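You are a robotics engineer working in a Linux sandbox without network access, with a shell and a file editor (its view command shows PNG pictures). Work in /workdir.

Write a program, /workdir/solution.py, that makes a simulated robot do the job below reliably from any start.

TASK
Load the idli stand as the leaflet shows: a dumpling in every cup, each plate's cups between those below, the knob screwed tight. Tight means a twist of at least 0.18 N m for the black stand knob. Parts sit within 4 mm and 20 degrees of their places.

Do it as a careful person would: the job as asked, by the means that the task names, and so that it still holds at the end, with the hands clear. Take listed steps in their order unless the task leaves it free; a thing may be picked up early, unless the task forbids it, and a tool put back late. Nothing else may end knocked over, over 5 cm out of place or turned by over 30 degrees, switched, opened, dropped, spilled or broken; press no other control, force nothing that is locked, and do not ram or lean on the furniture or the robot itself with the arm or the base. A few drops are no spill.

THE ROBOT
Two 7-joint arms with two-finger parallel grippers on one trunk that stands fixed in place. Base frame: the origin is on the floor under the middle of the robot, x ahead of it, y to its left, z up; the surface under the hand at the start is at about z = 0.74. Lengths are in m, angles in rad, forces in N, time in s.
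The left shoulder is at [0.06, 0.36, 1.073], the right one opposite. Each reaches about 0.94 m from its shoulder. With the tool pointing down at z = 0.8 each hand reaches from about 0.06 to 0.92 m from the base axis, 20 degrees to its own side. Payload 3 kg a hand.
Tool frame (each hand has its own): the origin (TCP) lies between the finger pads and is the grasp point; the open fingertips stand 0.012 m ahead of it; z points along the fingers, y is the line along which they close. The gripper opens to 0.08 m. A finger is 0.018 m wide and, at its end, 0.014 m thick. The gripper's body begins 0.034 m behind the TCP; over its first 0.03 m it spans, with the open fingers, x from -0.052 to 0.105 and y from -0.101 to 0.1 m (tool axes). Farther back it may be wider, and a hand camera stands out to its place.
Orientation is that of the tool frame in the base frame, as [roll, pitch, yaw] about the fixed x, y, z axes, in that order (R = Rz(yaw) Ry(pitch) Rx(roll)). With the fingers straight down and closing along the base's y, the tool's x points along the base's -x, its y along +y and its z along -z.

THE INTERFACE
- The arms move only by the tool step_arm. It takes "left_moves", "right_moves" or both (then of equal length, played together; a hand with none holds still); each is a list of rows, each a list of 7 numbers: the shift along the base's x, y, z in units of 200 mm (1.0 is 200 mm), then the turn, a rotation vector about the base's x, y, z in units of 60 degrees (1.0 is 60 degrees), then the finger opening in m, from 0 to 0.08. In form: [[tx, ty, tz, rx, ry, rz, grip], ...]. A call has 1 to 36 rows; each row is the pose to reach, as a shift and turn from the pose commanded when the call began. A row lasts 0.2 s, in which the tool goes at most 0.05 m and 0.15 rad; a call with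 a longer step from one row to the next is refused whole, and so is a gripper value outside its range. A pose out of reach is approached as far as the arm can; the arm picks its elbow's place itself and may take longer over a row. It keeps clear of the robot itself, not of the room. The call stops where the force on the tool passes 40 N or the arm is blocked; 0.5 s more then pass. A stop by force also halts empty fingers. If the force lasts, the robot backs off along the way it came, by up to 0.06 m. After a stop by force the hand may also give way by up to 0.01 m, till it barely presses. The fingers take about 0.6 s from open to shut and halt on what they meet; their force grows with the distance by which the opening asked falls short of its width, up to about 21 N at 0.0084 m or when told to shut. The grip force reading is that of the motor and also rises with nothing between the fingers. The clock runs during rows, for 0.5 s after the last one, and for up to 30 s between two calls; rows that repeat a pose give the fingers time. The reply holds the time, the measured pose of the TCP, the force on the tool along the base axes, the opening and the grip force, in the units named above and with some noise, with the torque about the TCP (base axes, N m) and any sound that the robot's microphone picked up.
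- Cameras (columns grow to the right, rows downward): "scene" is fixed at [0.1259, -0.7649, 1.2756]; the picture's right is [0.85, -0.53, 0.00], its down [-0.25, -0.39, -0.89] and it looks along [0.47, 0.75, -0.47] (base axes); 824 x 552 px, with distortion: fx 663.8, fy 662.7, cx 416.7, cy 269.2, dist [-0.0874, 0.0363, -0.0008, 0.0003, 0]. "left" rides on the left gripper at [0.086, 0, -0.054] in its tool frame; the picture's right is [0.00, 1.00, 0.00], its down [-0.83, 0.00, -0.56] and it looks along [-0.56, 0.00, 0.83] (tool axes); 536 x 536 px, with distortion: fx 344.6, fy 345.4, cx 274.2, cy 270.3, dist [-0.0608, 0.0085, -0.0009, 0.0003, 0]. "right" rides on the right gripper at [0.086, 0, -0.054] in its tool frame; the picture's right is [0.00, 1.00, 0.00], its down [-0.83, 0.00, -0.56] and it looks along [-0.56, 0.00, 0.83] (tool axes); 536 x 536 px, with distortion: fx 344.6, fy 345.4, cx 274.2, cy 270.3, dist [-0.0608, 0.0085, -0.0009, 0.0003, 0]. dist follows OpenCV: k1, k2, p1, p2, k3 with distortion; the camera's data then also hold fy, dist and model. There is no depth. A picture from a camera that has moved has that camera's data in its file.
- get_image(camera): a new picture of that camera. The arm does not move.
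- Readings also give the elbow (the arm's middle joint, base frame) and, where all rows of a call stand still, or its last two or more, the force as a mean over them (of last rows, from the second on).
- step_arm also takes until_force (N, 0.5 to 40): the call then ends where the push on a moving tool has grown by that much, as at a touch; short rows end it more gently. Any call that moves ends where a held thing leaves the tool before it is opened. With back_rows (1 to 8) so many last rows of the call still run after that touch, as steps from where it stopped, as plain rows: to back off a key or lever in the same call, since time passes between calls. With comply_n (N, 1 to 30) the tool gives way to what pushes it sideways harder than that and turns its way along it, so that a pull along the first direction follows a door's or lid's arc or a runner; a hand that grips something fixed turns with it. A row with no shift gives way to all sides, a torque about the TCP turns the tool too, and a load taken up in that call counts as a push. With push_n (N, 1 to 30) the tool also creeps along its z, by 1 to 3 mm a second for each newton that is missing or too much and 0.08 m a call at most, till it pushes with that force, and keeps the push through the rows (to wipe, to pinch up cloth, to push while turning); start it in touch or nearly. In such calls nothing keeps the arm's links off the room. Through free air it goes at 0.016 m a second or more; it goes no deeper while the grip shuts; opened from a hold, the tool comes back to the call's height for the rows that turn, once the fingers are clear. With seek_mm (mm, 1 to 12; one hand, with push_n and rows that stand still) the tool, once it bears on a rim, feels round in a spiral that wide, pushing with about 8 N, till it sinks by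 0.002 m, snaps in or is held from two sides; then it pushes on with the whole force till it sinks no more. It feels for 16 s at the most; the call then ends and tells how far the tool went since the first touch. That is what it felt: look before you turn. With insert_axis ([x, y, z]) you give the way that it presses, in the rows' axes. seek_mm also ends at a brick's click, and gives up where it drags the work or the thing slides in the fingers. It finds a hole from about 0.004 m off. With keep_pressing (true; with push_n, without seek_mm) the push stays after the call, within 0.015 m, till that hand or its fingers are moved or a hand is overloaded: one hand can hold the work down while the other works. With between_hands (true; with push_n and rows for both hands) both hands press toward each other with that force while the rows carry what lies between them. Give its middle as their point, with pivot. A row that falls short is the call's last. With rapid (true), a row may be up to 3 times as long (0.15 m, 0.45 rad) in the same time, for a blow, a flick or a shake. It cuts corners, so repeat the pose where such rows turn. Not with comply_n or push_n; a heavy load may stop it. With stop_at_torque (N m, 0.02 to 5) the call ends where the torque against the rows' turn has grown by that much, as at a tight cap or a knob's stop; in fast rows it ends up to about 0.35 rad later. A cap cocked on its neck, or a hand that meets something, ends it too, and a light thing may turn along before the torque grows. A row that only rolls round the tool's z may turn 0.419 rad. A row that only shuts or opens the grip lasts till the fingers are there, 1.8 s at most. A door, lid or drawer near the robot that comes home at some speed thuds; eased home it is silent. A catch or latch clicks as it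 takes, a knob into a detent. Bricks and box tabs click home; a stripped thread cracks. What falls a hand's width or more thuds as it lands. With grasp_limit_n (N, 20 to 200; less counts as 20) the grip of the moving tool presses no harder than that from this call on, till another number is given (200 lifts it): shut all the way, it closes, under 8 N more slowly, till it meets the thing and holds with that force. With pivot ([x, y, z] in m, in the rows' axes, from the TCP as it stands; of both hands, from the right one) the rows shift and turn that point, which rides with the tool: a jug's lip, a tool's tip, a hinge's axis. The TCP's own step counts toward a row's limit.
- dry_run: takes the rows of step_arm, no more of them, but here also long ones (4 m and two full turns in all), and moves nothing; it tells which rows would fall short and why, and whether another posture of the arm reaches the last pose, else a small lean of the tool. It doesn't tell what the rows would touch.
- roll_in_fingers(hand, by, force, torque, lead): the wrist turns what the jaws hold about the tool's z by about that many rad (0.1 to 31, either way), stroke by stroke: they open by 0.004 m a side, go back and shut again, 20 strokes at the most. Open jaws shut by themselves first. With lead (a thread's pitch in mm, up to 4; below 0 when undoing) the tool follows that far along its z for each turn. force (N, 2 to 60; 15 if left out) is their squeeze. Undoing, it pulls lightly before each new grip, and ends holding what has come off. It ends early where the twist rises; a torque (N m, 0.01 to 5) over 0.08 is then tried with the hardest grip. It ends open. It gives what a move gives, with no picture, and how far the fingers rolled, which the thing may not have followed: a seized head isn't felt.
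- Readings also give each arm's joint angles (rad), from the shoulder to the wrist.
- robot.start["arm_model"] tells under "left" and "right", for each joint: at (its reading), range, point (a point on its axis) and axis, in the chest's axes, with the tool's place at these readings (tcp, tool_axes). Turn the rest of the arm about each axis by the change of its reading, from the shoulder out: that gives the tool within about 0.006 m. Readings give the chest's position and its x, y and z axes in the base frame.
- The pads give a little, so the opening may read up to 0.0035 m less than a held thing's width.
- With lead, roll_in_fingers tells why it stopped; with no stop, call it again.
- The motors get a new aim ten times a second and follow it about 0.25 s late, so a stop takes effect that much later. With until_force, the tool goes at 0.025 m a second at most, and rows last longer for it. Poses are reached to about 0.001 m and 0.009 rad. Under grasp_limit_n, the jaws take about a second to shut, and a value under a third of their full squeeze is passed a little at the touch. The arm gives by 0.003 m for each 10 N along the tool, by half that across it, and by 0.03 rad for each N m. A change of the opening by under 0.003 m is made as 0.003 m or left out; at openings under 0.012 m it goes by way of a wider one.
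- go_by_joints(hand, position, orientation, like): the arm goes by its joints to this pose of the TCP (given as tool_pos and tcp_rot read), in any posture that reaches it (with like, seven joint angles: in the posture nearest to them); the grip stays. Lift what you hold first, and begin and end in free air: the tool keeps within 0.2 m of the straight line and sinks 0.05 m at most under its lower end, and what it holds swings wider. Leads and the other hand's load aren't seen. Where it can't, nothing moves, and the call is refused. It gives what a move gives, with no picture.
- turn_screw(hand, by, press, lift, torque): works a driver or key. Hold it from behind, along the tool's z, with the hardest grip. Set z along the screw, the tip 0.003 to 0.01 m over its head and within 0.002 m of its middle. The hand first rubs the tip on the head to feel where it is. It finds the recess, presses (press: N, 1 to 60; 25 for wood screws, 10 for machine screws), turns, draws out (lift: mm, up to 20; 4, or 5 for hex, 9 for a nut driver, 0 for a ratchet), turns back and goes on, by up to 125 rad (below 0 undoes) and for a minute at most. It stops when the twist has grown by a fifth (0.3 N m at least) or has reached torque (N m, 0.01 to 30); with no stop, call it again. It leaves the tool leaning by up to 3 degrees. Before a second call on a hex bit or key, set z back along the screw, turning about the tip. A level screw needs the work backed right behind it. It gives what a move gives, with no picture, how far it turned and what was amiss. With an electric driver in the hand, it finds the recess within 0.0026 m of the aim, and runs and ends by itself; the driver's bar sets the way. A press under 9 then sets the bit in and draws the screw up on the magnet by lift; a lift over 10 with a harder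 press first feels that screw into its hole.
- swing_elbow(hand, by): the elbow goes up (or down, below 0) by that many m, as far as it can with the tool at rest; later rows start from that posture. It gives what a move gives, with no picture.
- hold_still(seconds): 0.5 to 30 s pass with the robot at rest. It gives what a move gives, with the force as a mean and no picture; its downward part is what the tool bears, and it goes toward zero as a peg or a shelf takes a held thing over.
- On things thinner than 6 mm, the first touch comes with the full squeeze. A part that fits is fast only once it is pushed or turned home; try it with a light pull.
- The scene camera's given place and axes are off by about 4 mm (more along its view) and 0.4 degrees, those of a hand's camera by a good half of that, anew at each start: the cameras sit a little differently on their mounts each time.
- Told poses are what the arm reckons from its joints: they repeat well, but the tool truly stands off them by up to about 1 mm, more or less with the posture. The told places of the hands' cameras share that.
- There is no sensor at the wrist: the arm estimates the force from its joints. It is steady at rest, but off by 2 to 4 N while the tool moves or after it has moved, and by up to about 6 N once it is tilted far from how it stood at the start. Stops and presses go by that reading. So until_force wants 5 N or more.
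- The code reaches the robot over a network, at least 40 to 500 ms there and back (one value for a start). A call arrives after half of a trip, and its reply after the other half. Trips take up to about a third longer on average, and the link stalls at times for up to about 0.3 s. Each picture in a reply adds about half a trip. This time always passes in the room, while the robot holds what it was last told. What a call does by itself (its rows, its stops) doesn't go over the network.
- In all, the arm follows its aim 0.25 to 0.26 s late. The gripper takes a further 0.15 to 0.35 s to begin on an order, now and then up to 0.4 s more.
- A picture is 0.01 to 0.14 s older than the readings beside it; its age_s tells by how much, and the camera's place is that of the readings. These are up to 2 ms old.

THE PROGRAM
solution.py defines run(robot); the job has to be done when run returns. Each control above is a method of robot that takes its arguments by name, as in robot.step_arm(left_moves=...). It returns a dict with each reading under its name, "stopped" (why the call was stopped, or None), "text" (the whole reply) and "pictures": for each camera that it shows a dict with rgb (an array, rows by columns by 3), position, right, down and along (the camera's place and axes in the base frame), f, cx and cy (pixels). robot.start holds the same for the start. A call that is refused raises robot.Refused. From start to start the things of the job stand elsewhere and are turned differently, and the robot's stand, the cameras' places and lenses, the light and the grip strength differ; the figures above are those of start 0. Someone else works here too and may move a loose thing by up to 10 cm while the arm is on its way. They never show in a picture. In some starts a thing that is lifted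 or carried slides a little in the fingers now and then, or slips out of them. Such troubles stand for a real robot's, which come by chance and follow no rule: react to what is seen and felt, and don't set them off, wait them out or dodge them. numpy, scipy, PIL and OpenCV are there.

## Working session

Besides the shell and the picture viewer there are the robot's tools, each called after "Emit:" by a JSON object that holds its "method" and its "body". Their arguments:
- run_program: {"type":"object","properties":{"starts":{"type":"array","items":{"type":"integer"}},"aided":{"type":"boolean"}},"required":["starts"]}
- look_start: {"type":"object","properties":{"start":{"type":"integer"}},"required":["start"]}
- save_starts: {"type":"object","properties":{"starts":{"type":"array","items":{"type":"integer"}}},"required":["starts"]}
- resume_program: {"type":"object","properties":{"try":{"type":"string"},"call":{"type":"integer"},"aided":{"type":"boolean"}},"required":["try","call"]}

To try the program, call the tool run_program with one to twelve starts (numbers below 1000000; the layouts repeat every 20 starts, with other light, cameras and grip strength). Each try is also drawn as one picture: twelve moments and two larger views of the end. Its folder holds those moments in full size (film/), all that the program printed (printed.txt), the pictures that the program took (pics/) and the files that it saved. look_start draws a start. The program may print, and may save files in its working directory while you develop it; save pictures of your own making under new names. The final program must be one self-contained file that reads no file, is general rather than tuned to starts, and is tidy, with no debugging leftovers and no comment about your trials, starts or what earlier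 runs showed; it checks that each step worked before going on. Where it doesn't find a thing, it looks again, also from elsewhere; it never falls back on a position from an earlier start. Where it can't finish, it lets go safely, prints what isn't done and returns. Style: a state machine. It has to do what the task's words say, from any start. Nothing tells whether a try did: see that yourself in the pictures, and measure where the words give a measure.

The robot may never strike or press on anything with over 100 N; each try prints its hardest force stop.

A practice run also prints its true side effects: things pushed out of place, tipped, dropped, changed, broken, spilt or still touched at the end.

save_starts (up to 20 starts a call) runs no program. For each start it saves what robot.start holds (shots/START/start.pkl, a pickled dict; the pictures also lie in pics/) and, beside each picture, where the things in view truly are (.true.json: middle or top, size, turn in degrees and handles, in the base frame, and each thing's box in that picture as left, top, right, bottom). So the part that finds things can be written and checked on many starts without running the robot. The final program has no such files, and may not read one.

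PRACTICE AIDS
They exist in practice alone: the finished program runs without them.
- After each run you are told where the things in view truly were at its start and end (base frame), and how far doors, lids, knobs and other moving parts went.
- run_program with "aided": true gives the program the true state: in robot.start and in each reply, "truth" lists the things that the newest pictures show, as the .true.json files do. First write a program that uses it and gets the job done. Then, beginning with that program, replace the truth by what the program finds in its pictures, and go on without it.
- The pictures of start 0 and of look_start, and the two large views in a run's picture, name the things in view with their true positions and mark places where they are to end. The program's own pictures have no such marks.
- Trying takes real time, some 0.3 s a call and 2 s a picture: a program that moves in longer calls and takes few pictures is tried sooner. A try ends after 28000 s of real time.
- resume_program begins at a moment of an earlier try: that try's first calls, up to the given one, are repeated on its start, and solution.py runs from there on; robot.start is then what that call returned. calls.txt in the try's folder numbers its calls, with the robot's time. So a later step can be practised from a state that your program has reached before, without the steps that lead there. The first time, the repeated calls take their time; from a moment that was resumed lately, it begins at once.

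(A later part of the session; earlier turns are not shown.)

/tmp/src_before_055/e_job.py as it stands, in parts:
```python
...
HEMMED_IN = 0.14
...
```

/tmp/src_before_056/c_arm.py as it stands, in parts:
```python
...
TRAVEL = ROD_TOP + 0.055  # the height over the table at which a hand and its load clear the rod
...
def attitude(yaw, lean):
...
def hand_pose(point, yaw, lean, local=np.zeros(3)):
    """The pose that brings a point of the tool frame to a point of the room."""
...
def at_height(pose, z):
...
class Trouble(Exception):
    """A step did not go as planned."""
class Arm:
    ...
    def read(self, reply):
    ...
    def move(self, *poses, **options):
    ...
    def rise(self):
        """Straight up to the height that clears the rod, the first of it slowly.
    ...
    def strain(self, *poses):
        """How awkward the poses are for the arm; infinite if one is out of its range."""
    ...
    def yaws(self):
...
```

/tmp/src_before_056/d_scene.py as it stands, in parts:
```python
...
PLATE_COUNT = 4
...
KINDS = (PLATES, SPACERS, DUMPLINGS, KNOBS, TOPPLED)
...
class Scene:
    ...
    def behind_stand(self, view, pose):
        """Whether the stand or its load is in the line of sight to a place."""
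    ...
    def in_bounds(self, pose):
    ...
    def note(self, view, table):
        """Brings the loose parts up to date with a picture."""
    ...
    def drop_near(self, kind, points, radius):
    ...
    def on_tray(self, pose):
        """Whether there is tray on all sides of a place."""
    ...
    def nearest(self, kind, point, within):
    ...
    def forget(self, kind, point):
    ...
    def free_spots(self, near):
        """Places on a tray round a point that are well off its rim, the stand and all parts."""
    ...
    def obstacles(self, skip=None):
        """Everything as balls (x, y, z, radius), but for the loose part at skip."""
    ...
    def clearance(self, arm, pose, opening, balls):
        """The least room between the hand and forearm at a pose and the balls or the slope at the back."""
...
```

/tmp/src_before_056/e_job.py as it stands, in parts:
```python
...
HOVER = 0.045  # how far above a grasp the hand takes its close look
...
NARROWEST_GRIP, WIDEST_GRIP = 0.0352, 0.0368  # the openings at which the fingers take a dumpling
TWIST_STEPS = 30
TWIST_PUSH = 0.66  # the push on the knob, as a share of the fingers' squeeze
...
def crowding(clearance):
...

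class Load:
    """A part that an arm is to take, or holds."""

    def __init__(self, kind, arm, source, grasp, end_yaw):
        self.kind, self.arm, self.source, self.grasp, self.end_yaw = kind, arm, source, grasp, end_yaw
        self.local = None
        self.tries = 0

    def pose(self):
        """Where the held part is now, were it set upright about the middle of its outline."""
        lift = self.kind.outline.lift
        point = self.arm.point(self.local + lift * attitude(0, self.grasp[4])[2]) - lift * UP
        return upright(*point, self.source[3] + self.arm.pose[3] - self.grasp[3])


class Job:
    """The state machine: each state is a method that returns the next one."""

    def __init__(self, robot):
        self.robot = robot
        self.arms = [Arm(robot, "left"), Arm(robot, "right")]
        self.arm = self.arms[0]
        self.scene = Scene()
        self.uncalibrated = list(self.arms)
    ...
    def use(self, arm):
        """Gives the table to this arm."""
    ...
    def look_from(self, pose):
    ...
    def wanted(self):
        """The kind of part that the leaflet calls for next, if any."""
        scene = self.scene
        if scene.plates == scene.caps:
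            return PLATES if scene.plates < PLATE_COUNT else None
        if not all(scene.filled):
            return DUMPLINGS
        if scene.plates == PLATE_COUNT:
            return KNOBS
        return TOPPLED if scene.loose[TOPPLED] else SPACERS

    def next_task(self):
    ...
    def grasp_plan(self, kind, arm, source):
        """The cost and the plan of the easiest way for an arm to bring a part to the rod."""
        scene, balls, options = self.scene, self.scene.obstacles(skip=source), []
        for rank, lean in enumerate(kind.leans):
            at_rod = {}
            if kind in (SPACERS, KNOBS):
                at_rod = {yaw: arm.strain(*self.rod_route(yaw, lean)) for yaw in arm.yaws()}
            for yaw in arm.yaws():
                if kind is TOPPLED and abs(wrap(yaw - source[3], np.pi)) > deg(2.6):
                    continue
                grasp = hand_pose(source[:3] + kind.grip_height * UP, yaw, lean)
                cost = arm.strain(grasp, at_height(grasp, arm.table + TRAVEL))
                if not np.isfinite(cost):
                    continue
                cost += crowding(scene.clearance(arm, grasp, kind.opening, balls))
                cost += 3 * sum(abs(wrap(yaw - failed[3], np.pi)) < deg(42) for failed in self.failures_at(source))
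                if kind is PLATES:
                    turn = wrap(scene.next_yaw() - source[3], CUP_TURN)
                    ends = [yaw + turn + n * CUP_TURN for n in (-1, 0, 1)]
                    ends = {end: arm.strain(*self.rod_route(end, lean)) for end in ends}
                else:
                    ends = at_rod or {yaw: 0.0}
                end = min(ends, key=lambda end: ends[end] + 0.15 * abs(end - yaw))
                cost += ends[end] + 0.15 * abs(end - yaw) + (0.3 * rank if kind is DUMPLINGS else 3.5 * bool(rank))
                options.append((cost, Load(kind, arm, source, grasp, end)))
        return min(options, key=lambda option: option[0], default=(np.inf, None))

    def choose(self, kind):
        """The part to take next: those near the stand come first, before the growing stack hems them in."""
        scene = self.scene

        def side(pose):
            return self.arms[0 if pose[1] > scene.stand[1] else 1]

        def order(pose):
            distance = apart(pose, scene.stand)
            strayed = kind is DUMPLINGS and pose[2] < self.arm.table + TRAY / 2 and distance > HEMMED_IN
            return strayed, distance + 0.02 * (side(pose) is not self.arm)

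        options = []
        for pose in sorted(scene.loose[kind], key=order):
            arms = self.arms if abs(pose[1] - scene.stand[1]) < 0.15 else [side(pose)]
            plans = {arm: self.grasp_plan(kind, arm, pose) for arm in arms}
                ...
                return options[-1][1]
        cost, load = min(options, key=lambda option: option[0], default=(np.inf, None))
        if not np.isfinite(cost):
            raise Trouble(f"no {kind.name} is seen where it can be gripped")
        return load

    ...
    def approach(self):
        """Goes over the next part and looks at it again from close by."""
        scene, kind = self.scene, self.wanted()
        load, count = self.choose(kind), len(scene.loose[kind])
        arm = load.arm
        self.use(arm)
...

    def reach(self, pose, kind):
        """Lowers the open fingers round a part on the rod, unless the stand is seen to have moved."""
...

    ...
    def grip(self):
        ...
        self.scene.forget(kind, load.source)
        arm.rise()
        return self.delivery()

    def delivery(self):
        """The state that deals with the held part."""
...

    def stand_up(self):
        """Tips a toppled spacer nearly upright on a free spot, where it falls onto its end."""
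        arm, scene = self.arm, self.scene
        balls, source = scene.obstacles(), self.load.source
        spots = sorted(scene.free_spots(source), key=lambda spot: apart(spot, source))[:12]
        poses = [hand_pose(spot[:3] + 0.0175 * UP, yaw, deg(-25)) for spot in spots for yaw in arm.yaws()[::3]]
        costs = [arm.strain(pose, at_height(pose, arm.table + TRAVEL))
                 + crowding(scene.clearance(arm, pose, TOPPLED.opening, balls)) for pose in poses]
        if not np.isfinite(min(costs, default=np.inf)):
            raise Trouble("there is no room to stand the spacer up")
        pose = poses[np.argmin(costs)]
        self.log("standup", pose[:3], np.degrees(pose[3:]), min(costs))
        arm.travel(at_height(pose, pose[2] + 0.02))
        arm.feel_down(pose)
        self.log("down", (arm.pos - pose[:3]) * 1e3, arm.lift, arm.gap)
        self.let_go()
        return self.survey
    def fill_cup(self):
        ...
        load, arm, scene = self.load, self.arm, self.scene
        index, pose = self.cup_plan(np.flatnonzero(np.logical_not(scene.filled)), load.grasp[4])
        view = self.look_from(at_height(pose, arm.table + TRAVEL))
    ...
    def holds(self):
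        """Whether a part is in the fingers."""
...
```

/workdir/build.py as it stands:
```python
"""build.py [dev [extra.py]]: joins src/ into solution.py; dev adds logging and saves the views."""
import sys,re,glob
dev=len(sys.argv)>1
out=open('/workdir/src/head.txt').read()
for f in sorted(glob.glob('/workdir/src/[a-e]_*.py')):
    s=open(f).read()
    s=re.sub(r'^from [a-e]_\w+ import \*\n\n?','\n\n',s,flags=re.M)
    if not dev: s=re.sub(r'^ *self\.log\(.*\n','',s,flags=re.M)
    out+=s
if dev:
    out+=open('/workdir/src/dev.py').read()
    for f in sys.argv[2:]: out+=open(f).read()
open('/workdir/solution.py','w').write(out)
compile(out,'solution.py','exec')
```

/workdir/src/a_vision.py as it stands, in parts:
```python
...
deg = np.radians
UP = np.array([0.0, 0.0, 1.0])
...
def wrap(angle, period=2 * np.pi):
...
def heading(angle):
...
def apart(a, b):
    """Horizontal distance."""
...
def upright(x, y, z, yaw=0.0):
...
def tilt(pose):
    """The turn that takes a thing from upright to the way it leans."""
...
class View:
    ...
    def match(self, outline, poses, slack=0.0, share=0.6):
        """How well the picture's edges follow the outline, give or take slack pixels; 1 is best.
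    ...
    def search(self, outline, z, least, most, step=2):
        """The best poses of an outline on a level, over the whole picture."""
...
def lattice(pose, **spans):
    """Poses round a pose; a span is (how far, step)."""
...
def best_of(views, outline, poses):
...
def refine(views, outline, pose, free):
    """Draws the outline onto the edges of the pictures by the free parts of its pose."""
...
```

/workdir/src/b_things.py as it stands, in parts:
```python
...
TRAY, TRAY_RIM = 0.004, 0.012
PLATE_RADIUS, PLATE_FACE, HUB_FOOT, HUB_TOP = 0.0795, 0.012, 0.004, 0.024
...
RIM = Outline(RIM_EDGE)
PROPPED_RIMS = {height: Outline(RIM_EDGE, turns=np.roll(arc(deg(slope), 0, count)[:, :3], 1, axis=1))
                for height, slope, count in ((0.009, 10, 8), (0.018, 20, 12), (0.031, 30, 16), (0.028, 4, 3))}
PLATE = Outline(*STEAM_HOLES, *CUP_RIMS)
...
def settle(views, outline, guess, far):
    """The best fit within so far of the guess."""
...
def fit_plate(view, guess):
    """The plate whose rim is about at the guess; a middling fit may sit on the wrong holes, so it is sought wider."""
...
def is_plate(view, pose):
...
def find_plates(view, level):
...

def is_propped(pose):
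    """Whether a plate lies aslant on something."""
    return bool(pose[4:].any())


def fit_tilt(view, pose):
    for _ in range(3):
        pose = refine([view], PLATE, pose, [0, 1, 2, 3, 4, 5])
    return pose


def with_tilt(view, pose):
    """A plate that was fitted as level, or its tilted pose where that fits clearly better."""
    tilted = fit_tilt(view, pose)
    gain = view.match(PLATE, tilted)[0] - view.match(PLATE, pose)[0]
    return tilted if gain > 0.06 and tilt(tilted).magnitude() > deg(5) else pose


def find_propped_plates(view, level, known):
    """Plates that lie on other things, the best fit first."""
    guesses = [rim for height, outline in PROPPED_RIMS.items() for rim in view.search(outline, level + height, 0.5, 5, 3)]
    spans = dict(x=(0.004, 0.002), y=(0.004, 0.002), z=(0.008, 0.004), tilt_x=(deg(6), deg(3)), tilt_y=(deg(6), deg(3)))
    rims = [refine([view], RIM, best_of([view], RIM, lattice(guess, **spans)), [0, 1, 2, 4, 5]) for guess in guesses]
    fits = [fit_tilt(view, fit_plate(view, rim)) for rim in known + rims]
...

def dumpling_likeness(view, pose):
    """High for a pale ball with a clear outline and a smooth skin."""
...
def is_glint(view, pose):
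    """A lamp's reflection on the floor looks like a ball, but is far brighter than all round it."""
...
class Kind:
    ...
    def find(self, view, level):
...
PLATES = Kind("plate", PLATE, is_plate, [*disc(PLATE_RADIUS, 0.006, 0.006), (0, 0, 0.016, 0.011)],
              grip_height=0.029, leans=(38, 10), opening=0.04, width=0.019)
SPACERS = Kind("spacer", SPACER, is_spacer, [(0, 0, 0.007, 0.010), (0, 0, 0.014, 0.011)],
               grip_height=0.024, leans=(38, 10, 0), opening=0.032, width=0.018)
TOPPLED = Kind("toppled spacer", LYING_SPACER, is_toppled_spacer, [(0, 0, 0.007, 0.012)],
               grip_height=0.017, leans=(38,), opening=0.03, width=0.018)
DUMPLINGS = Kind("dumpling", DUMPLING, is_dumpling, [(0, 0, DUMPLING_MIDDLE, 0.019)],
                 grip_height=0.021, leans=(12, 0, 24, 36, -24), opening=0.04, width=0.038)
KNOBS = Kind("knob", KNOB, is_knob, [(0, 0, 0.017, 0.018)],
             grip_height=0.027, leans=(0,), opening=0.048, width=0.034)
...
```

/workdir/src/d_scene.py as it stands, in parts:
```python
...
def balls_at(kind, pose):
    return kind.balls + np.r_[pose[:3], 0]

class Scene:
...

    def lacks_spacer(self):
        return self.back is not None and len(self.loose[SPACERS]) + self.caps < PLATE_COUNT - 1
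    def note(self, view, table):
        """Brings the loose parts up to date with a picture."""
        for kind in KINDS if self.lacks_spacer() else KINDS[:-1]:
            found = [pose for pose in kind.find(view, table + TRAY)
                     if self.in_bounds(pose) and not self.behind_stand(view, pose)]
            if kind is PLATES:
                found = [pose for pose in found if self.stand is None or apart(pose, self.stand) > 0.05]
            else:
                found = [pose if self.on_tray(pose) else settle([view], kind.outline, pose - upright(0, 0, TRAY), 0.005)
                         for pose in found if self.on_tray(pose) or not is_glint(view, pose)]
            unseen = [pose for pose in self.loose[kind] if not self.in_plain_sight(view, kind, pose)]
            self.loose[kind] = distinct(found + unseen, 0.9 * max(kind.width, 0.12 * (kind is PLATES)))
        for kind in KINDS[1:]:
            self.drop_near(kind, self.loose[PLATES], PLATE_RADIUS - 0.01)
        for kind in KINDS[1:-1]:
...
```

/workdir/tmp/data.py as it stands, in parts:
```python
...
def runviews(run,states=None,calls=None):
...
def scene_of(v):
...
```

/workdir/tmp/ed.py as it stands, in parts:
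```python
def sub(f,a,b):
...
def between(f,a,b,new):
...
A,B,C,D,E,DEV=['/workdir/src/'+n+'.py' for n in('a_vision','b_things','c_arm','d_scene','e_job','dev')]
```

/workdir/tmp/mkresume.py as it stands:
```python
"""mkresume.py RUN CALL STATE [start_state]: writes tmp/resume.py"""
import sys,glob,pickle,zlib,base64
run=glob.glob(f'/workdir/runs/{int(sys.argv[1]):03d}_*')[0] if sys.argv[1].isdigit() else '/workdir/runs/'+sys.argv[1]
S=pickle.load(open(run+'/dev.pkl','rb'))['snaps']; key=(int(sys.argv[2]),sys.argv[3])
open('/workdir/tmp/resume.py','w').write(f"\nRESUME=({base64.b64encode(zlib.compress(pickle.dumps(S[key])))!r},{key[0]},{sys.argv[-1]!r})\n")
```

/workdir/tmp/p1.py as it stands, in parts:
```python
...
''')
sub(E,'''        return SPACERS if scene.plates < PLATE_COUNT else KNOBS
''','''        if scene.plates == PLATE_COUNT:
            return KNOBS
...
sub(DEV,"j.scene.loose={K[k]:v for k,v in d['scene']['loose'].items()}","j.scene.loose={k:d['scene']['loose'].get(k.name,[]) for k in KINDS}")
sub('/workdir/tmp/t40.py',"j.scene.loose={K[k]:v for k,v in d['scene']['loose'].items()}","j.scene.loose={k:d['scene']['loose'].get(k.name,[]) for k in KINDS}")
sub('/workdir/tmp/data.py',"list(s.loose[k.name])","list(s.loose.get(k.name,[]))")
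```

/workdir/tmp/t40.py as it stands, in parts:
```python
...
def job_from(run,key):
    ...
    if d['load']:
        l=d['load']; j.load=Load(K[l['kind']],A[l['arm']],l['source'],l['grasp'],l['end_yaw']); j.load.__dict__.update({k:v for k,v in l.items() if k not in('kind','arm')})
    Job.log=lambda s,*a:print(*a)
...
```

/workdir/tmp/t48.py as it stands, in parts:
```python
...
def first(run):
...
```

```bash
cd /workdir/tmp && cat > t63.py <<'E'
from t40 import *
import sys
out=[]
for run in sorted(glob.glob('/workdir/runs/055_*'))[int(sys.argv[1])::2]:
    n=0
    for v in runviews(run.split('/')[-1],states=['survey','approach','inspect']):
        s=scene_of(v)
        if s.stand is None or not s.loose[PLATES]: continue
        n+=1
        if v.d['state']=='inspect' and n%3: continue
        if v.d['call']>420 and v.d['state']=='survey': continue
        for p in find_plates(v,v.table+TRAY):
            if apart(p,s.stand)<0.05: continue
            q=fit_tilt(v,p); g=(v.match(PLATE,q)-v.match(PLATE,p))[0]; t=np.degrees(tilt(q).magnitude()); out.append((t,g))
            if t>2.5 or g>0.04: print(run[-8:],v.d['call'],v.d['state'],(p[:3]*1e3).round(),'tilt %.1f gain %.2f'%(t,g),v.match(PLATE,p).round(2),flush=True)
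out=np.array(out); print(len(out),np.percentile(out,[50,90,99,100],axis=0).round(3))
E
(timeout 560 python t63.py 0 > a0.txt &  timeout 560 python t63.py 1 > a1.txt; wait); cat a0.txt a1.txt
```

```text
_start50 304 approach [589. 225. 735.] tilt 3.5 gain -0.02 [0.53]
_start50 334 survey [590. 223. 758.] tilt 18.4 gain 0.25 [0.6]
_start50 581 approach [590. 219. 734.] tilt 4.7 gain 0.02 [0.57]
_start50 747 approach [590. 220. 735.] tilt 4.7 gain 0.02 [0.55]
124 [[2.4700e-01 0.0000e+00]
 [5.6300e-01 3.0000e-03]
 [4.7130e+00 2.3000e-02]
 [1.8372e+01 2.5400e-01]]
160 [[0.227 0.   ]
 [0.667 0.002]
 [1.084 0.008]
 [1.685 0.009]]
```

```bash
cd /workdir && cat > tmp/e57.py <<'EOF'
import sys; sys.path.insert(0,'/workdir/tmp')
from ed import *
between(B,'def is_propped(pose):','def dumpling_likeness(','''def is_propped(pose):
    """Whether a plate lies on other things; one that lies flat is given no tilt at all."""
    return bool(pose[4:].any())


def fit_fallen_plate(view, guess, level):
    pose = fit_plate(view, guess)
    for _ in range(3):
        pose = refine([view], PLATE, pose, [0, 1, 2, 3, 4, 5])
    flat = tilt(pose).magnitude() < deg(2.5) and pose[2] < level + 0.008
    return upright(*pose[:4]) if flat else pose


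def find_fallen_plates(view, level, known):
    """Plates at any tilt, the best fit first."""
    guesses = [rim for height, rims in PROPPED_RIMS.items() for rim in view.search(rims, level + height, 0.5, 5, 3)]
    spans = dict(x=(0.004, 0.002), y=(0.004, 0.002), z=(0.008, 0.004), tilt_x=(0.1, 0.05), tilt_y=(0.1, 0.05))
    rims = [refine([view], RIM, best_of([view], RIM, lattice(guess, **spans)), [0, 1, 2, 4, 5]) for guess in guesses]
    fits = [fit_fallen_plate(view, guess, level) for guess in known + rims]
    return sorted((fit for fit in fits if is_plate(view, fit)), key=lambda fit: -view.match(PLATE, fit)[0])


''')
sub(B,'grip_height=0.017, leans=(38,), opening=0.03, width=0.018)','grip_height=0.018, leans=(38, 0), opening=0.031, width=0.0205)')
# scene
sub(D,'''    return kind.balls + np.r_[pose[:3], 0]''','''    return np.c_[pose[:3] + tilt(pose).apply(kind.balls[:, :3]), kind.balls[:, 3]]''')
sub(D,'''    def lacks_spacer(self):''','''    def lacks_plate(self):
        flat = [pose for pose in self.loose[PLATES] if not is_propped(pose)]
        return self.back is not None and len(flat) + self.plates < PLATE_COUNT

    def lacks_spacer(self):''')
between(D,'        for kind in KINDS if self.lacks_spacer()','            unseen =','''        for kind in KINDS if self.lacks_spacer() else KINDS[:-1]:
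            found = kind.find(view, table + TRAY)
            if kind is PLATES and self.lacks_plate():
                found = find_fallen_plates(view, table + TRAY, found + self.loose[PLATES])
            found = [pose for pose in found if self.in_bounds(pose) and not self.behind_stand(view, pose)]
            if kind is not PLATES:
                found = [pose if self.on_tray(pose) else settle([view], kind.outline, pose - upright(0, 0, TRAY), 0.005)
                         for pose in found if self.on_tray(pose) or not is_glint(view, pose)]
''')
sub(D,'''        for kind in KINDS[1:]:
            self.drop_near(kind, self.loose[PLATES], PLATE_RADIUS - 0.01)''','''        if self.stand is not None:
            self.drop_near(PLATES, [self.stand], 0.05)
        for kind in KINDS[1:]:
            self.drop_near(kind, self.loose[PLATES], PLATE_RADIUS - 0.01)''')
# job
between(E,'class Load:','class Job:','''def grasp_of(kind, source, yaw, lean):
    """The hand pose that takes a part; the lean counts from the part's own axis."""
    axis = tilt(source).apply(UP)
    return hand_pose(source[:3] + kind.grip_height * axis, yaw, lean + np.arctan2(axis @ heading(yaw), axis[2]))


def skew(kind, source, yaw, lean):
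    """How far the fingers would be from closing square on a part.

    A leaning hand takes a toppled spacer by its sides, an upright one by its ends.
    """
    if kind is TOPPLED:
        return wrap(source[3] + (0 if lean else np.pi / 2) - yaw, np.pi)
    return tilt(source).apply(UP) @ heading(yaw + np.pi / 2)


class Load:
    """A part that an arm is to take, or holds."""

    def __init__(self, kind, arm, source, grasp, lean, end_yaw):
        self.kind, self.arm, self.source, self.grasp = kind, arm, source, grasp
        self.lean, self.end_yaw = lean, end_yaw
        self.local = None
        self.tries = 0

    def pose(self):
        """Where the held part is now, were it set upright about the middle of its outline."""
        lift = self.kind.outline.lift
        point = self.arm.point(self.local + lift * attitude(0, self.lean)[2]) - lift * UP
        return upright(*point, self.source[3] + self.arm.pose[3] - self.grasp[3])


''')
sub(E,'''        if scene.plates == PLATE_COUNT:
            return KNOBS
        return TOPPLED if scene.loose[TOPPLED] else SPACERS
''','''        return SPACERS if scene.plates < PLATE_COUNT else KNOBS
''')
sub(E,'''                if kind is TOPPLED and abs(wrap(yaw - source[3], np.pi)) > deg(2.6):
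                    continue
                grasp = hand_pose(source[:3] + kind.grip_height * UP, yaw, lean)
                cost = arm.strain(grasp, at_height(grasp, arm.table + TRAVEL))
''','''                grasp = grasp_of(kind, source, yaw, lean)
                if abs(skew(kind, source, yaw, lean)) > deg(3) or grasp[4] > MOST_LEAN:
                    continue
                cost = arm.strain(grasp, at_height(grasp, arm.table + TRAVEL))
''')
sub(E,'Load(kind, arm, source, grasp, end)','Load(kind, arm, source, grasp, lean, end)')
sub(E,'''TWIST_STEPS = 30''','''MOST_LEAN = deg(58)  # leaning farther, the hand would touch the table
TWIST_STEPS = 30''')
between(E,'    def choose(self, kind):','        cost, load = min(options','''    def choose(self, wanted):
        """The part to take next: fallen ones come first, and those near the stand before the stack hems them in."""
        scene = self.scene

        def side(pose):
            return self.arms[0 if pose[1] > scene.stand[1] else 1]

        def order(part):
            kind, pose = part
            distance = apart(pose, scene.stand)
            urgent = is_propped(pose) if kind is PLATES else kind is TOPPLED or distance < HEMMED_IN
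            strayed = kind is DUMPLINGS and pose[2] < self.arm.table + TRAY / 2
            return not urgent, strayed and not urgent, distance + 0.02 * (side(pose) is not self.arm)

        kinds, options = (SPACERS, TOPPLED) if wanted is SPACERS else (wanted,), []
        for kind, pose in sorted(((kind, pose) for kind in kinds for pose in scene.loose[kind]), key=order):
            arms = self.arms if abs(pose[1] - scene.stand[1]) < 0.15 or is_propped(pose) else [side(pose)]
            plans = {arm: self.grasp_plan(kind, arm, pose) for arm in arms}
            options.append(plans[min(arms, key=lambda arm: plans[arm][0] + 0.5 * (arm is not self.arm))])
            if options[-1][0] < (3 if order((kind, pose))[0] else 15):
                return options[-1][1]
''')
sub(E,'raise Trouble(f"no {kind.name} is seen where','raise Trouble(f"no {wanted.name} is seen where')
between(E,'        scene, kind = self.scene, self.wanted()\n','    def reach(self','''        scene, self.load = self.scene, self.choose(self.wanted())
        load, arm, kind = self.load, self.load.arm, self.load.kind
        self.use(arm)
        arm.opening, count = kind.opening, len(scene.loose[kind])
        view = self.look_from(at_height(load.grasp, load.grasp[2] + HOVER))
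        scene.note(view, arm.table)
        seen, yaw = scene.nearest(kind, load.source, 0.008), load.grasp[3]
        self.log("approach", kind.name, arm.side, load.source[:4], np.degrees(load.source[4:]), np.degrees(load.grasp[3:]), np.degrees(load.end_yaw), None if seen is None else (seen - load.source) * 1e3)
        if seen is None and len(scene.loose[kind]) >= count:
            return self.approach
        if seen is None or (seen is load.source and not kind.is_there(view, seen)):
            scene.forget(kind, load.source)
            raise Trouble(f"the {kind.name} is not where it was")
        if kind is TOPPLED:
            yaw += skew(kind, seen, yaw, load.lean)
        load.source, load.grasp = seen, grasp_of(kind, seen, yaw, load.lean)
        room = scene.clearance(arm, load.grasp, kind.opening, scene.obstacles(skip=seen))
        return self.grip if room > 0.001 and abs(skew(kind, seen, yaw, load.lean)) < deg(4.5) else self.approach

''')
sub(E,'''        arm.rise()
        return self.delivery()''','''        arm.rise()
        if is_propped(load.source):
            arm.move(np.r_[arm.pose[:4], load.lean])
        return self.delivery()''')
between(E,'    def stand_up(self):','        self.log("standup"','''    def stand_up(self):
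        """Tips a toppled spacer nearly upright on a free spot, where it falls onto its end.

        One that is held by its ends is laid down there instead, so that its sides can be gripped.
        """
        load, arm, scene = self.load, self.arm, self.scene
        spots = sorted(scene.free_spots(load.source), key=lambda spot: apart(spot, load.source))[:12]
        balls, attitudes = scene.obstacles(), [(0, deg(-25))] if load.lean else [(np.pi / 2, 0), (0, TOPPLED.leans[0])]
        plans = [[grasp_of(TOPPLED, spot, yaw + arm.sign * turn, lean) for turn, lean in attitudes]
                 for spot in spots for yaw in arm.yaws()[::3]]
        costs = [sum(arm.strain(pose, at_height(pose, arm.table + TRAVEL))
                     + crowding(scene.clearance(arm, pose, TOPPLED.opening, balls)) for pose in plan) for plan in plans]
        if not np.isfinite(min(costs, default=np.inf)):
            raise Trouble("there is no room to stand the spacer up")
        pose = plans[np.argmin(costs)][0]
''')
s=open(E).read(); print(s.count('load.grasp[4]')); open(E,'w').write(s.replace('load.grasp[4]','load.lean'))
sub(DEV,"l['grasp'],l['end_yaw'])","l['grasp'],l.get('lean',l['grasp'][4]),l['end_yaw'])")
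sub('/workdir/tmp/t40.py',"l['grasp'],l['end_yaw'])","l['grasp'],l.get('lean',l['grasp'][4]),l['end_yaw'])")
EOF
python tmp/e57.py; grep -n "lean" src/e_job.py | head -60; cat tmp/t47.py
```

```text
4
6:ROD_VIEW = 0.115  # how far from the rod a leaning hand sees it past its load
8:MOST_LEAN = deg(58)  # leaning farther, the hand would touch the table
24:def grasp_of(kind, source, yaw, lean):
25:    """The hand pose that takes a part; the lean counts from the part's own axis."""
27:    return hand_pose(source[:3] + kind.grip_height * axis, yaw, lean + np.arctan2(axis @ heading(yaw), axis[2]))
30:def skew(kind, source, yaw, lean):
33:    A leaning hand takes a toppled spacer by its sides, an upright one by its ends.
36:        return wrap(source[3] + (0 if lean else np.pi / 2) - yaw, np.pi)
43:    def __init__(self, kind, arm, source, grasp, lean, end_yaw):
45:        self.lean, self.end_yaw = lean, end_yaw
52:        point = self.arm.point(self.local + lift * attitude(0, self.lean)[2]) - lift * UP
181:    def rod_route(self, yaw, lean):
184:        over = hand_pose(stand[:3] + TRAVEL * UP, yaw, lean)
185:        view = over + np.r_[(ROD_VIEW if lean > deg(20) else 0.04) * heading(yaw), 0, 0]
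188:    def cup_plan(self, cups, best_lean):
194:            for pose in (hand_pose(cup[:3] + 0.0265 * UP, yaw, lean) for lean in DUMPLINGS.leans for yaw in arm.yaws()):
195:                cost = arm.strain(pose, at_height(pose, arm.table + TRAVEL)) + ((pose[4] - best_lean) / deg(20)) ** 2
207:        for rank, lean in enumerate(kind.leans):
210:                at_rod = {yaw: arm.strain(*self.rod_route(yaw, lean)) for yaw in arm.yaws()}
212:                grasp = grasp_of(kind, source, yaw, lean)
213:                if abs(skew(kind, source, yaw, lean)) > deg(3) or grasp[4] > MOST_LEAN:
223:                    ends = {end: arm.strain(*self.rod_route(end, lean)) for end in ends}
228:                options.append((cost, Load(kind, arm, source, grasp, lean, end)))
272:        for distance, yaw, lean in ((0.28, 0, 34), (0.19, 50, 34), (0.19, -90, 34), (0.19, -20, 34), (0.2, -20, 5)):
273:            arm.move(arm.peer(plate[:3] + PLATE_FACE * UP, distance, deg(lean), [arm.sign * deg(yaw)]))
347:            yaw += skew(kind, seen, yaw, load.lean)
348:        load.source, load.grasp = seen, grasp_of(kind, seen, yaw, load.lean)
350:        return self.grip if room > 0.001 and abs(skew(kind, seen, yaw, load.lean)) < deg(4.5) else self.approach
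390:            arm.move(np.r_[arm.pose[:4], load.lean])
404:        balls, attitudes = scene.obstacles(), [(0, deg(-25))] if load.lean else [(np.pi / 2, 0), (0, TOPPLED.leans[0])]
405:        plans = [[grasp_of(TOPPLED, spot, yaw + arm.sign * turn, lean) for turn, lean in attitudes]
422:        index, pose = self.cup_plan(np.flatnonzero(np.logical_not(scene.filled)), load.lean)
457:        pose = self.cup_plan([index], DUMPLINGS.leans[0])[1]
473:        view = self.look_from(self.rod_route(load.end_yaw, load.lean)[0])
504:        arm.move(hand_pose(np.r_[tip[:2], arm.point(mouth)[2]], load.end_yaw, load.lean, mouth))
519:        lean = load.lean
520:        self.find_rod(load.local + (HUB_FOOT if load.kind is PLATES else 0.0) * attitude(0, lean)[2], 0.006)
522:        lowest = scene.stand[2] + ROD_TOP - (0.093 if lean > deg(20) else 0.03)
550:        poses = [hand_pose(plate[:3] + PLATES.grip_height * UP, yaw, PLATES.leans[0]) for yaw in arm.yaws()]
"""Plans whole jobs offline from each run's first map."""
from t40 import *
import glob,sys,time
seen=set(); C=[]
for run in sorted(glob.glob('/workdir/runs/0[2345]*'),reverse=True):
    n=int(run.split('start')[1])%20
    if n in seen: continue
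    try: S=pickle.load(open(run+'/dev.pkl','rb'))['snaps']
    except Exception: continue
    keys=[k for k,v in S.items() if k[1]=='approach' and v['scene']['plates']==0 and len(v['scene']['loose']['dumpling'])==12 and 'due_yaw' in v['scene']]
    if not keys: continue
    seen.add(n); j=job_from(run.split('/')[-1],keys[0]); s=j.scene; out=[]; t=time.time(); sw=0
    while j.wanted():
        k=j.wanted()
        try: l=j.choose(k)
        except Trouble as e: out.append('FAIL '+str(e)); break
        c=s.clearance(l.arm,l.grasp,k.opening,s.obstacles(skip=l.source)); sw+=l.arm is not j.arm; j.arm=l.arm; s.forget(k,l.source)
        o=f'{k.name[0]}{apart(l.source,s.stand)*1e3:.0f}/{np.degrees(l.grasp[4]):.0f}/{c*1e3:.0f}'
        if k is PLATES: s.top_yaw=s.next_yaw(); s.plates+=1; s.filled=[False]*3
        elif k is DUMPLINGS:
            Job.log=lambda s,*a:C.append(a[1]); i,p=j.cup_plan(np.flatnonzero(np.logical_not(s.filled)),l.grasp[4]); cost=C[-1]; s.filled[i]=True; o+=f'>{np.degrees(p[4]):.0f}'+(f'!{cost:.1f}' if cost>1.5 else '')
        else: s.caps+=1
        out.append(o)
    print(n,sw,' '.join(out),f'{time.time()-t:.0f}s',flush=True)
```

```bash
cd /workdir/tmp && cat > t64.py <<'E'
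from t40 import *
j=job_from('055_start50',(200,'approach')); s=j.scene
for v in runviews('055_start50',calls=[183,185,187,189]): s.note(v,v.table)
print([(p[:3].round(3),np.degrees(p[3:]).round(1)) for p in s.loose[PLATES]])
p=[p for p in s.loose[PLATES] if is_propped(p)][0]
for a in j.arms:
    c,l=j.grasp_plan(PLATES,a,p); print(a.side,c,l and (np.degrees(l.grasp[3:]),np.degrees(l.lean),np.degrees(l.end_yaw)))
    for lean in PLATES.leans:
      for yaw in a.yaws():
        if abs(skew(PLATES,p,yaw,lean))<deg(3):
            g=grasp_of(PLATES,p,yaw,lean); print('  ',np.degrees(g[3:]).round(),a.strain(g,at_height(g,a.table+TRAVEL)),round(s.clearance(a,g,0.04,s.obstacles(skip=p))*1e3))
l=j.choose(PLATES); print(l.source,l.arm.side)
D=pickle.load(open('/workdir/runs/055_start55/dev.pkl','rb')); ks=[k for k in D['snaps'] if 315<k[0]<400]; print(ks)
k=[k for k in ks if k[1]=='approach' and k[0]>325][0]
j=job_from('055_start55',k); s=j.scene; print(s.loose[TOPPLED]); l=j.choose(SPACERS); print(l.kind.name,l.arm.side,np.degrees(l.grasp[3:]))
E
python t64.py; cat ../runs/055_start50/calls.txt | sed -n 196,204p
```

```text
[(array([0.592, 0.226, 0.759]), array([-40.8,  18.1,  -3. ])), (array([ 0.47 , -0.338,  0.743]), array([15.,  0.,  0.])), (array([ 0.644, -0.339,  0.742]), array([45.,  0.,  0.]))]
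left 0.27090788059039644 (array([75.        , 19.73515711]), np.float64(38.0), np.float64(55.754173274415336))
   [-105.   56.] 0.2852166121033599 -2
   [-100.   56.] 0.13338867230849497 -3
   [-95.  56.] 0.07337354941503611 -3
   [-90.  56.] 0.07103391187489164 -3
   [75. 20.] 0.11990946522054868 43
   [80. 20.] 0.2564756621740828 45
   [85. 20.] 0.44352675504047123 45
   [90. 20.] 0.6281089069941492 45
   [-105.   28.] 0.10653371334683755 32
   [-100.   28.] 0.1007097292814664 29
   [-95.  28.] 0.0950920218412783 26
   [-90.  28.] 0.08960827946637727 26
   [75. -8.] inf 37
   [80. -8.] inf 37
   [85. -8.] inf 37
   [90. -8.] inf 37
right 4.693365402008829 (array([85.        , -8.31096052]), np.float64(10.0), np.float64(65.75417327441534))
   [90. 20.] inf 45
   [85. 20.] inf 45
   [80. 20.] inf 45
   [75. 20.] inf 43
   [-90.  56.] 0.9599567117174188 -3
   [-95.  56.] 1.2386626434283474 -3
   [-100.   56.] 1.6024678485553785 -3
   [90. -8.] 1.113029601371849 37
   [85. -8.] 1.0555252412192297 37
   [80. -8.] 1.0085451538943773 37
   [75. -8.] 0.9740364882662458 37
   [-90.  28.] inf 26
   [-95.  28.] inf 26
   [-100.   28.] inf 29
[ 0.5920588   0.22590714  0.75869615 -0.7119034   0.31617023 -0.05251472] left
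[(317, 'grip'), (322, 'recover'), (326, 'survey'), (343, 'inspect'), (345, 'approach'), (345, 'recover'), (345, 'survey'), (362, 'inspect'), (364, 'approach'), (364, 'recover'), (364, 'survey'), (382, 'inspect'), (384, 'approach'), (384, 'recover'), (384, 'survey')]
[array([0.44590116, 0.28392281, 0.7438964 , 3.00797379, 0.        ,
       0.        ])]
toppled spacer left [-95.   0.]
196 402.9 s get_image
197 408.7 s step_arm
198 409.0 s get_image
199 415.9 s step_arm
200 416.1 s get_image
201 423.0 s step_arm
202 428.3 s step_arm
203 428.6 s get_image
204 432.4 s step_arm
```

```bash
cd /workdir && python tmp/mkresume.py 055_start50 178 recover && python build.py dev tmp/resume.py && python -c "import solution"
```

```text
(no output)
```

Emit:
{"method": "resume_program", "body": {"try": "055_start50", "call": 178}}

```text
start 50: the program ran to its end; ended at 1614 s after 502 calls; force stops 0; side effects: none; picture: runs/056_start50/film.png
truly, at the start (base frame, m): idli stand middle [0.586, 0.02, 0.826], turned -100.0 degrees; idli plate middle [0.476, 0.382, 0.756], turned -90.0 degrees; rice dumpling middle [0.528, 0.254, 0.761], turned -90.0 degrees; rice dumpling middle [0.603, 0.254, 0.761], turned -40.0 degrees; rice dumpling middle [0.678, 0.253, 0.761], turned 10.0 degrees; steel spacer middle [0.438, 0.253, 0.754], turned -90.0 degrees; idli plate middle [0.47, -0.336, 0.756], turned -75.0 degrees; rice dumpling middle [0.522, -0.209, 0.761], turned -70.0 degrees; rice dumpling middle [0.597, -0.209, 0.761], turned -20.0 degrees; rice dumpling middle [0.672, -0.209, 0.761], turned 30.0 degrees; steel spacer middle [0.432, -0.207, 0.754], turned -90.0 degrees; idli plate middle [0.65, 0.381, 0.756], turned -60.0 degrees; rice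 dumpling middle [0.527, 0.184, 0.761], turned -50.0 degrees; rice dumpling middle [0.602, 0.184, 0.761], turned 0.0 degrees; rice dumpling middle [0.677, 0.183, 0.761], turned 50.0 degrees; steel spacer middle [0.455, 0.214, 0.754], turned -116.0 degrees
truly, at the end (base frame, m): idli stand middle [0.589, 0.023, 0.826], turned -103.0 degrees; idli plate middle [0.589, 0.023, 0.81], turned -155.0 degrees; rice dumpling middle [0.614, 0.058, 0.898], turned -54.0 degrees; rice dumpling middle [0.547, 0.028, 0.898], turned -52.0 degrees; rice dumpling middle [0.609, -0.017, 0.897], turned -26.0 degrees; idli plate middle [0.59, 0.023, 0.89], turned -35.0 degrees; rice dumpling middle [0.571, 0.062, 0.857], turned 40.0 degrees; rice dumpling middle [0.633, 0.019, 0.857], turned -58.0 degrees; rice dumpling middle [0.564, -0.012, 0.857], turned -139.0 degrees; idli plate middle [0.589, 0.023, 0.77], turned -94.0 degrees; rice dumpling middle [0.566, -0.014, 0.777], turned -104.0 degrees; rice dumpling middle [0.633, 0.019, 0.777], turned -2.0 degrees; idli plate middle [0.589, 0.023, 0.85], turned -95.0 degrees; rice dumpling middle [0.613, 0.059, 0.817], turned 17.0 degrees; rice dumpling middle [0.57, 0.063, 0.777], turned 66.0 degrees; rice dumpling middle [0.546, 0.027, 0.817], turned -109.0 degrees
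approach: the plate is not where it was
```

```bash
cd /workdir && head -42 runs/056_start50/log.txt | cut -c1-230; tail -1 runs/056_start50/log.txt; python tmp/mkresume.py 055_start55 322 recover && python build.py dev tmp/resume.py
```

```text
 198 survey {'plate': 3, 'spacer': 2, 'dumpling': 6, 'knob': 1, 'toppled spacer': 0} [0.588 0.022 0.739] 0.7515
 200 inspect None dz -0.9764 yaw -0.05094 at [587 23.2] [0.829] [0.804 0.797 0.909] off [0.773 1.12 0.809] collar 0.6463 knob 0.2179 1111
 200 q right [0.384 0.36 0.257 1.86 -0.145 1.08 -0.171]
 204 approach plate left [0.589 0.227 0.76 -0.707] [18.6 -2.48] [75 19.4] 55.45 [0.781 -0.758 1.53 -1.91 7.54 -4.63]
 208 grip plate 0.0174 0 20.8 [589 216 789]
 208 down plate 0.0174 0 20.8 -1.2 [0.148 0 0.179]
 212 load plate [0.261 0.462 0.0776] [2.11 0.149 0.903] [0.653]
 212 rod False [0 0] [0.373 -1.46] [0.221] [0.756]
 216 poke [0.618 0.624 -10.8] [-0.8, 3.3, -1.3]
 217 down [-0.0115 0 0.342] None [-1.4, 2.4, -0.6]
 222 inspect plate dz -0.1244 yaw -59.89 at [588 22.1] [0.726] [0.279 0.155 0.0474] off [0 0 0] collar -0.02596 knob 0.3412 0000
 222 q left [0.25 0.264 0.377 1.9 0 1.09 0.792]
 224 approach dumpling left [0.682 0.182 0.744 0] [0 0] [0 12] 0 [-1.37 0.516 0 0 0 0]
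 236 grip dumpling 0.0359 0.0371 1.2 -0.5 [0.432 -0.315 0.452]
 237 plan 0.7306
 239 held 0.5249 0.0359 0.7 [0.154 0.0972]
 239 cup 0 0 [-30 12] [-0.0617 0.603 0]
 242 centre [2.02 0 0.423] [0.685 -0.973]
 248 inspect dumpling dz -1.21 yaw -60.86 at [589 21.8] [0.719] [0.74 0.196 0.33] off [1 0 0] collar -0.01927 knob 0.1948 1000
 248 q left [0.209 0.248 0.403 1.92 -0.042 1.12 0.456]
 251 approach dumpling right [0.521 -0.14 0.744 0] [0 0] [35 12] 35 [0.422 0.862 -0.306 0 0 0]
 263 grip dumpling 0.0357 0.0365 1.5 2.1 [-0.561 0.92 0.358]
 264 plan 0.6962
 266 held 0.8249 0.0355 0.4 [-0.223 0.457]
 266 cup 1 0 [90 12] [-2.28 0.185 0]
 269 centre [-0.134 0 -0.0284] [0.393 -0.57]
 274 inspect dumpling dz -0.7936 yaw -60.42 at [587 23.1] [0.826] [0.902 0.817 0.192] off [1.17 1.17 0] collar 0.1155 knob 0.1151 1100
 274 q right [0.232 0.375 0.401 1.76 -0.314 1.09 -1.16]
 277 approach dumpling right [0.671 -0.14 0.743 0] [0 0] [-35 12] -35 [0.538 1.66 0 0 0 0]
 289 grip dumpling 0.0355 0.0365 1 0.1 [-0.296 0.303 0.458]
 290 plan 0.9435
 293 held 0.7224 0.0353 0.9 [-1.02 0.351]
 293 cup 2 0 [150 12] [0.883 -0.885 0]
 296 centre [-1.03 0 -0.221] [1.2 -0.212]
 302 inspect dumpling dz -0.7465 yaw -60.53 at [587 22.8] [0.821] [0.884 0.81 0.779] off [1.04 1.45 0.678] collar -0.08714 knob 0.1468 1110
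 302 q right [0.201 0.417 0.442 1.72 -0.363 1.05 -1.49]
 305 approach spacer right [0.431 -0.207 0.744 0] [0 0] [-85 38] -70 [0.332 -0.194 -0.306 0 0 0]
 309 grip spacer 0.0172 0 20.9 [431 -206 767]
 309 down spacer 0.0172 0 20.9 0.4 [-0.193 0.509 -0.342]
 312 load spacer [0.308 -0.618 -1.25] [0 0 0] [0.896]
 312 rod True [0.0742 0.0275] [0.362 0.543] [0.591] [0.799]
 316 poke [0 -0.227 -9.75] [-0.3, 1.8, 0.8]
cpu 328
```

Emit:
{"method": "resume_program", "body": {"try": "055_start55", "call": 322}}

```text
start 55: the program ran to its end; ended at 1890 s after 575 calls; force stops 0; side effects: none; picture: runs/057_start55/film.png
truly, at the start (base frame, m): idli stand middle [0.573, 0.075, 0.826], turned -77.0 degrees; idli plate middle [0.473, 0.411, 0.756], turned -90.0 degrees; rice dumpling middle [0.525, 0.284, 0.761], turned -90.0 degrees; rice dumpling middle [0.6, 0.284, 0.761], turned -40.0 degrees; rice dumpling middle [0.675, 0.284, 0.761], turned 10.0 degrees; steel spacer middle [0.435, 0.281, 0.754], turned -90.0 degrees; idli plate middle [0.473, -0.283, 0.756], turned -72.0 degrees; rice dumpling middle [0.519, -0.153, 0.761], turned -67.0 degrees; rice dumpling middle [0.594, -0.15, 0.761], turned -17.0 degrees; rice dumpling middle [0.668, -0.146, 0.761], turned 33.0 degrees; steel spacer middle [0.429, -0.156, 0.754], turned -87.0 degrees; idli plate middle [0.647, 0.411, 0.756], turned -60.0 degrees; rice dumpling middle [0.525, 0.214, 0.761], turned -50.0 degrees; rice dumpling middle [0.6, 0.214, 0.761], turned 0.0 degrees; rice dumpling middle [0.675, 0.214, 0.761], turned 50.0 degrees; steel spacer middle [0.689, 0.12, 0.75], turned 82.0 degrees
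truly, at the end (base frame, m): idli plate middle [0.574, 0.074, 0.81], turned -47.0 degrees; rice dumpling middle [0.544, 0.042, 0.857], turned 177.0 degrees; rice dumpling middle [0.605, 0.105, 0.897], turned 26.0 degrees; idli plate middle [0.574, 0.073, 0.89], turned -45.0 degrees; rice dumpling middle [0.532, 0.085, 0.897], turned -66.0 degrees; rice dumpling middle [0.562, 0.115, 0.857], turned 36.0 degrees; rice dumpling middle [0.585, 0.032, 0.897], turned 92.0 degrees; idli plate middle [0.574, 0.074, 0.77], turned -106.0 degrees; idli plate middle [0.574, 0.073, 0.85], turned 16.0 degrees; black stand knob middle [0.574, 0.074, 0.916], turned 146.0 degrees; red tray middle [0.56, 0.337, 0.746], turned -90.0 degrees
approach: the dumpling is not where it was
grip: the right arm stopped: stopped in row 6 (right hand): the held thing left the tool; the commanded pose is now the measured one
tighten: the knob is not tight yet
```

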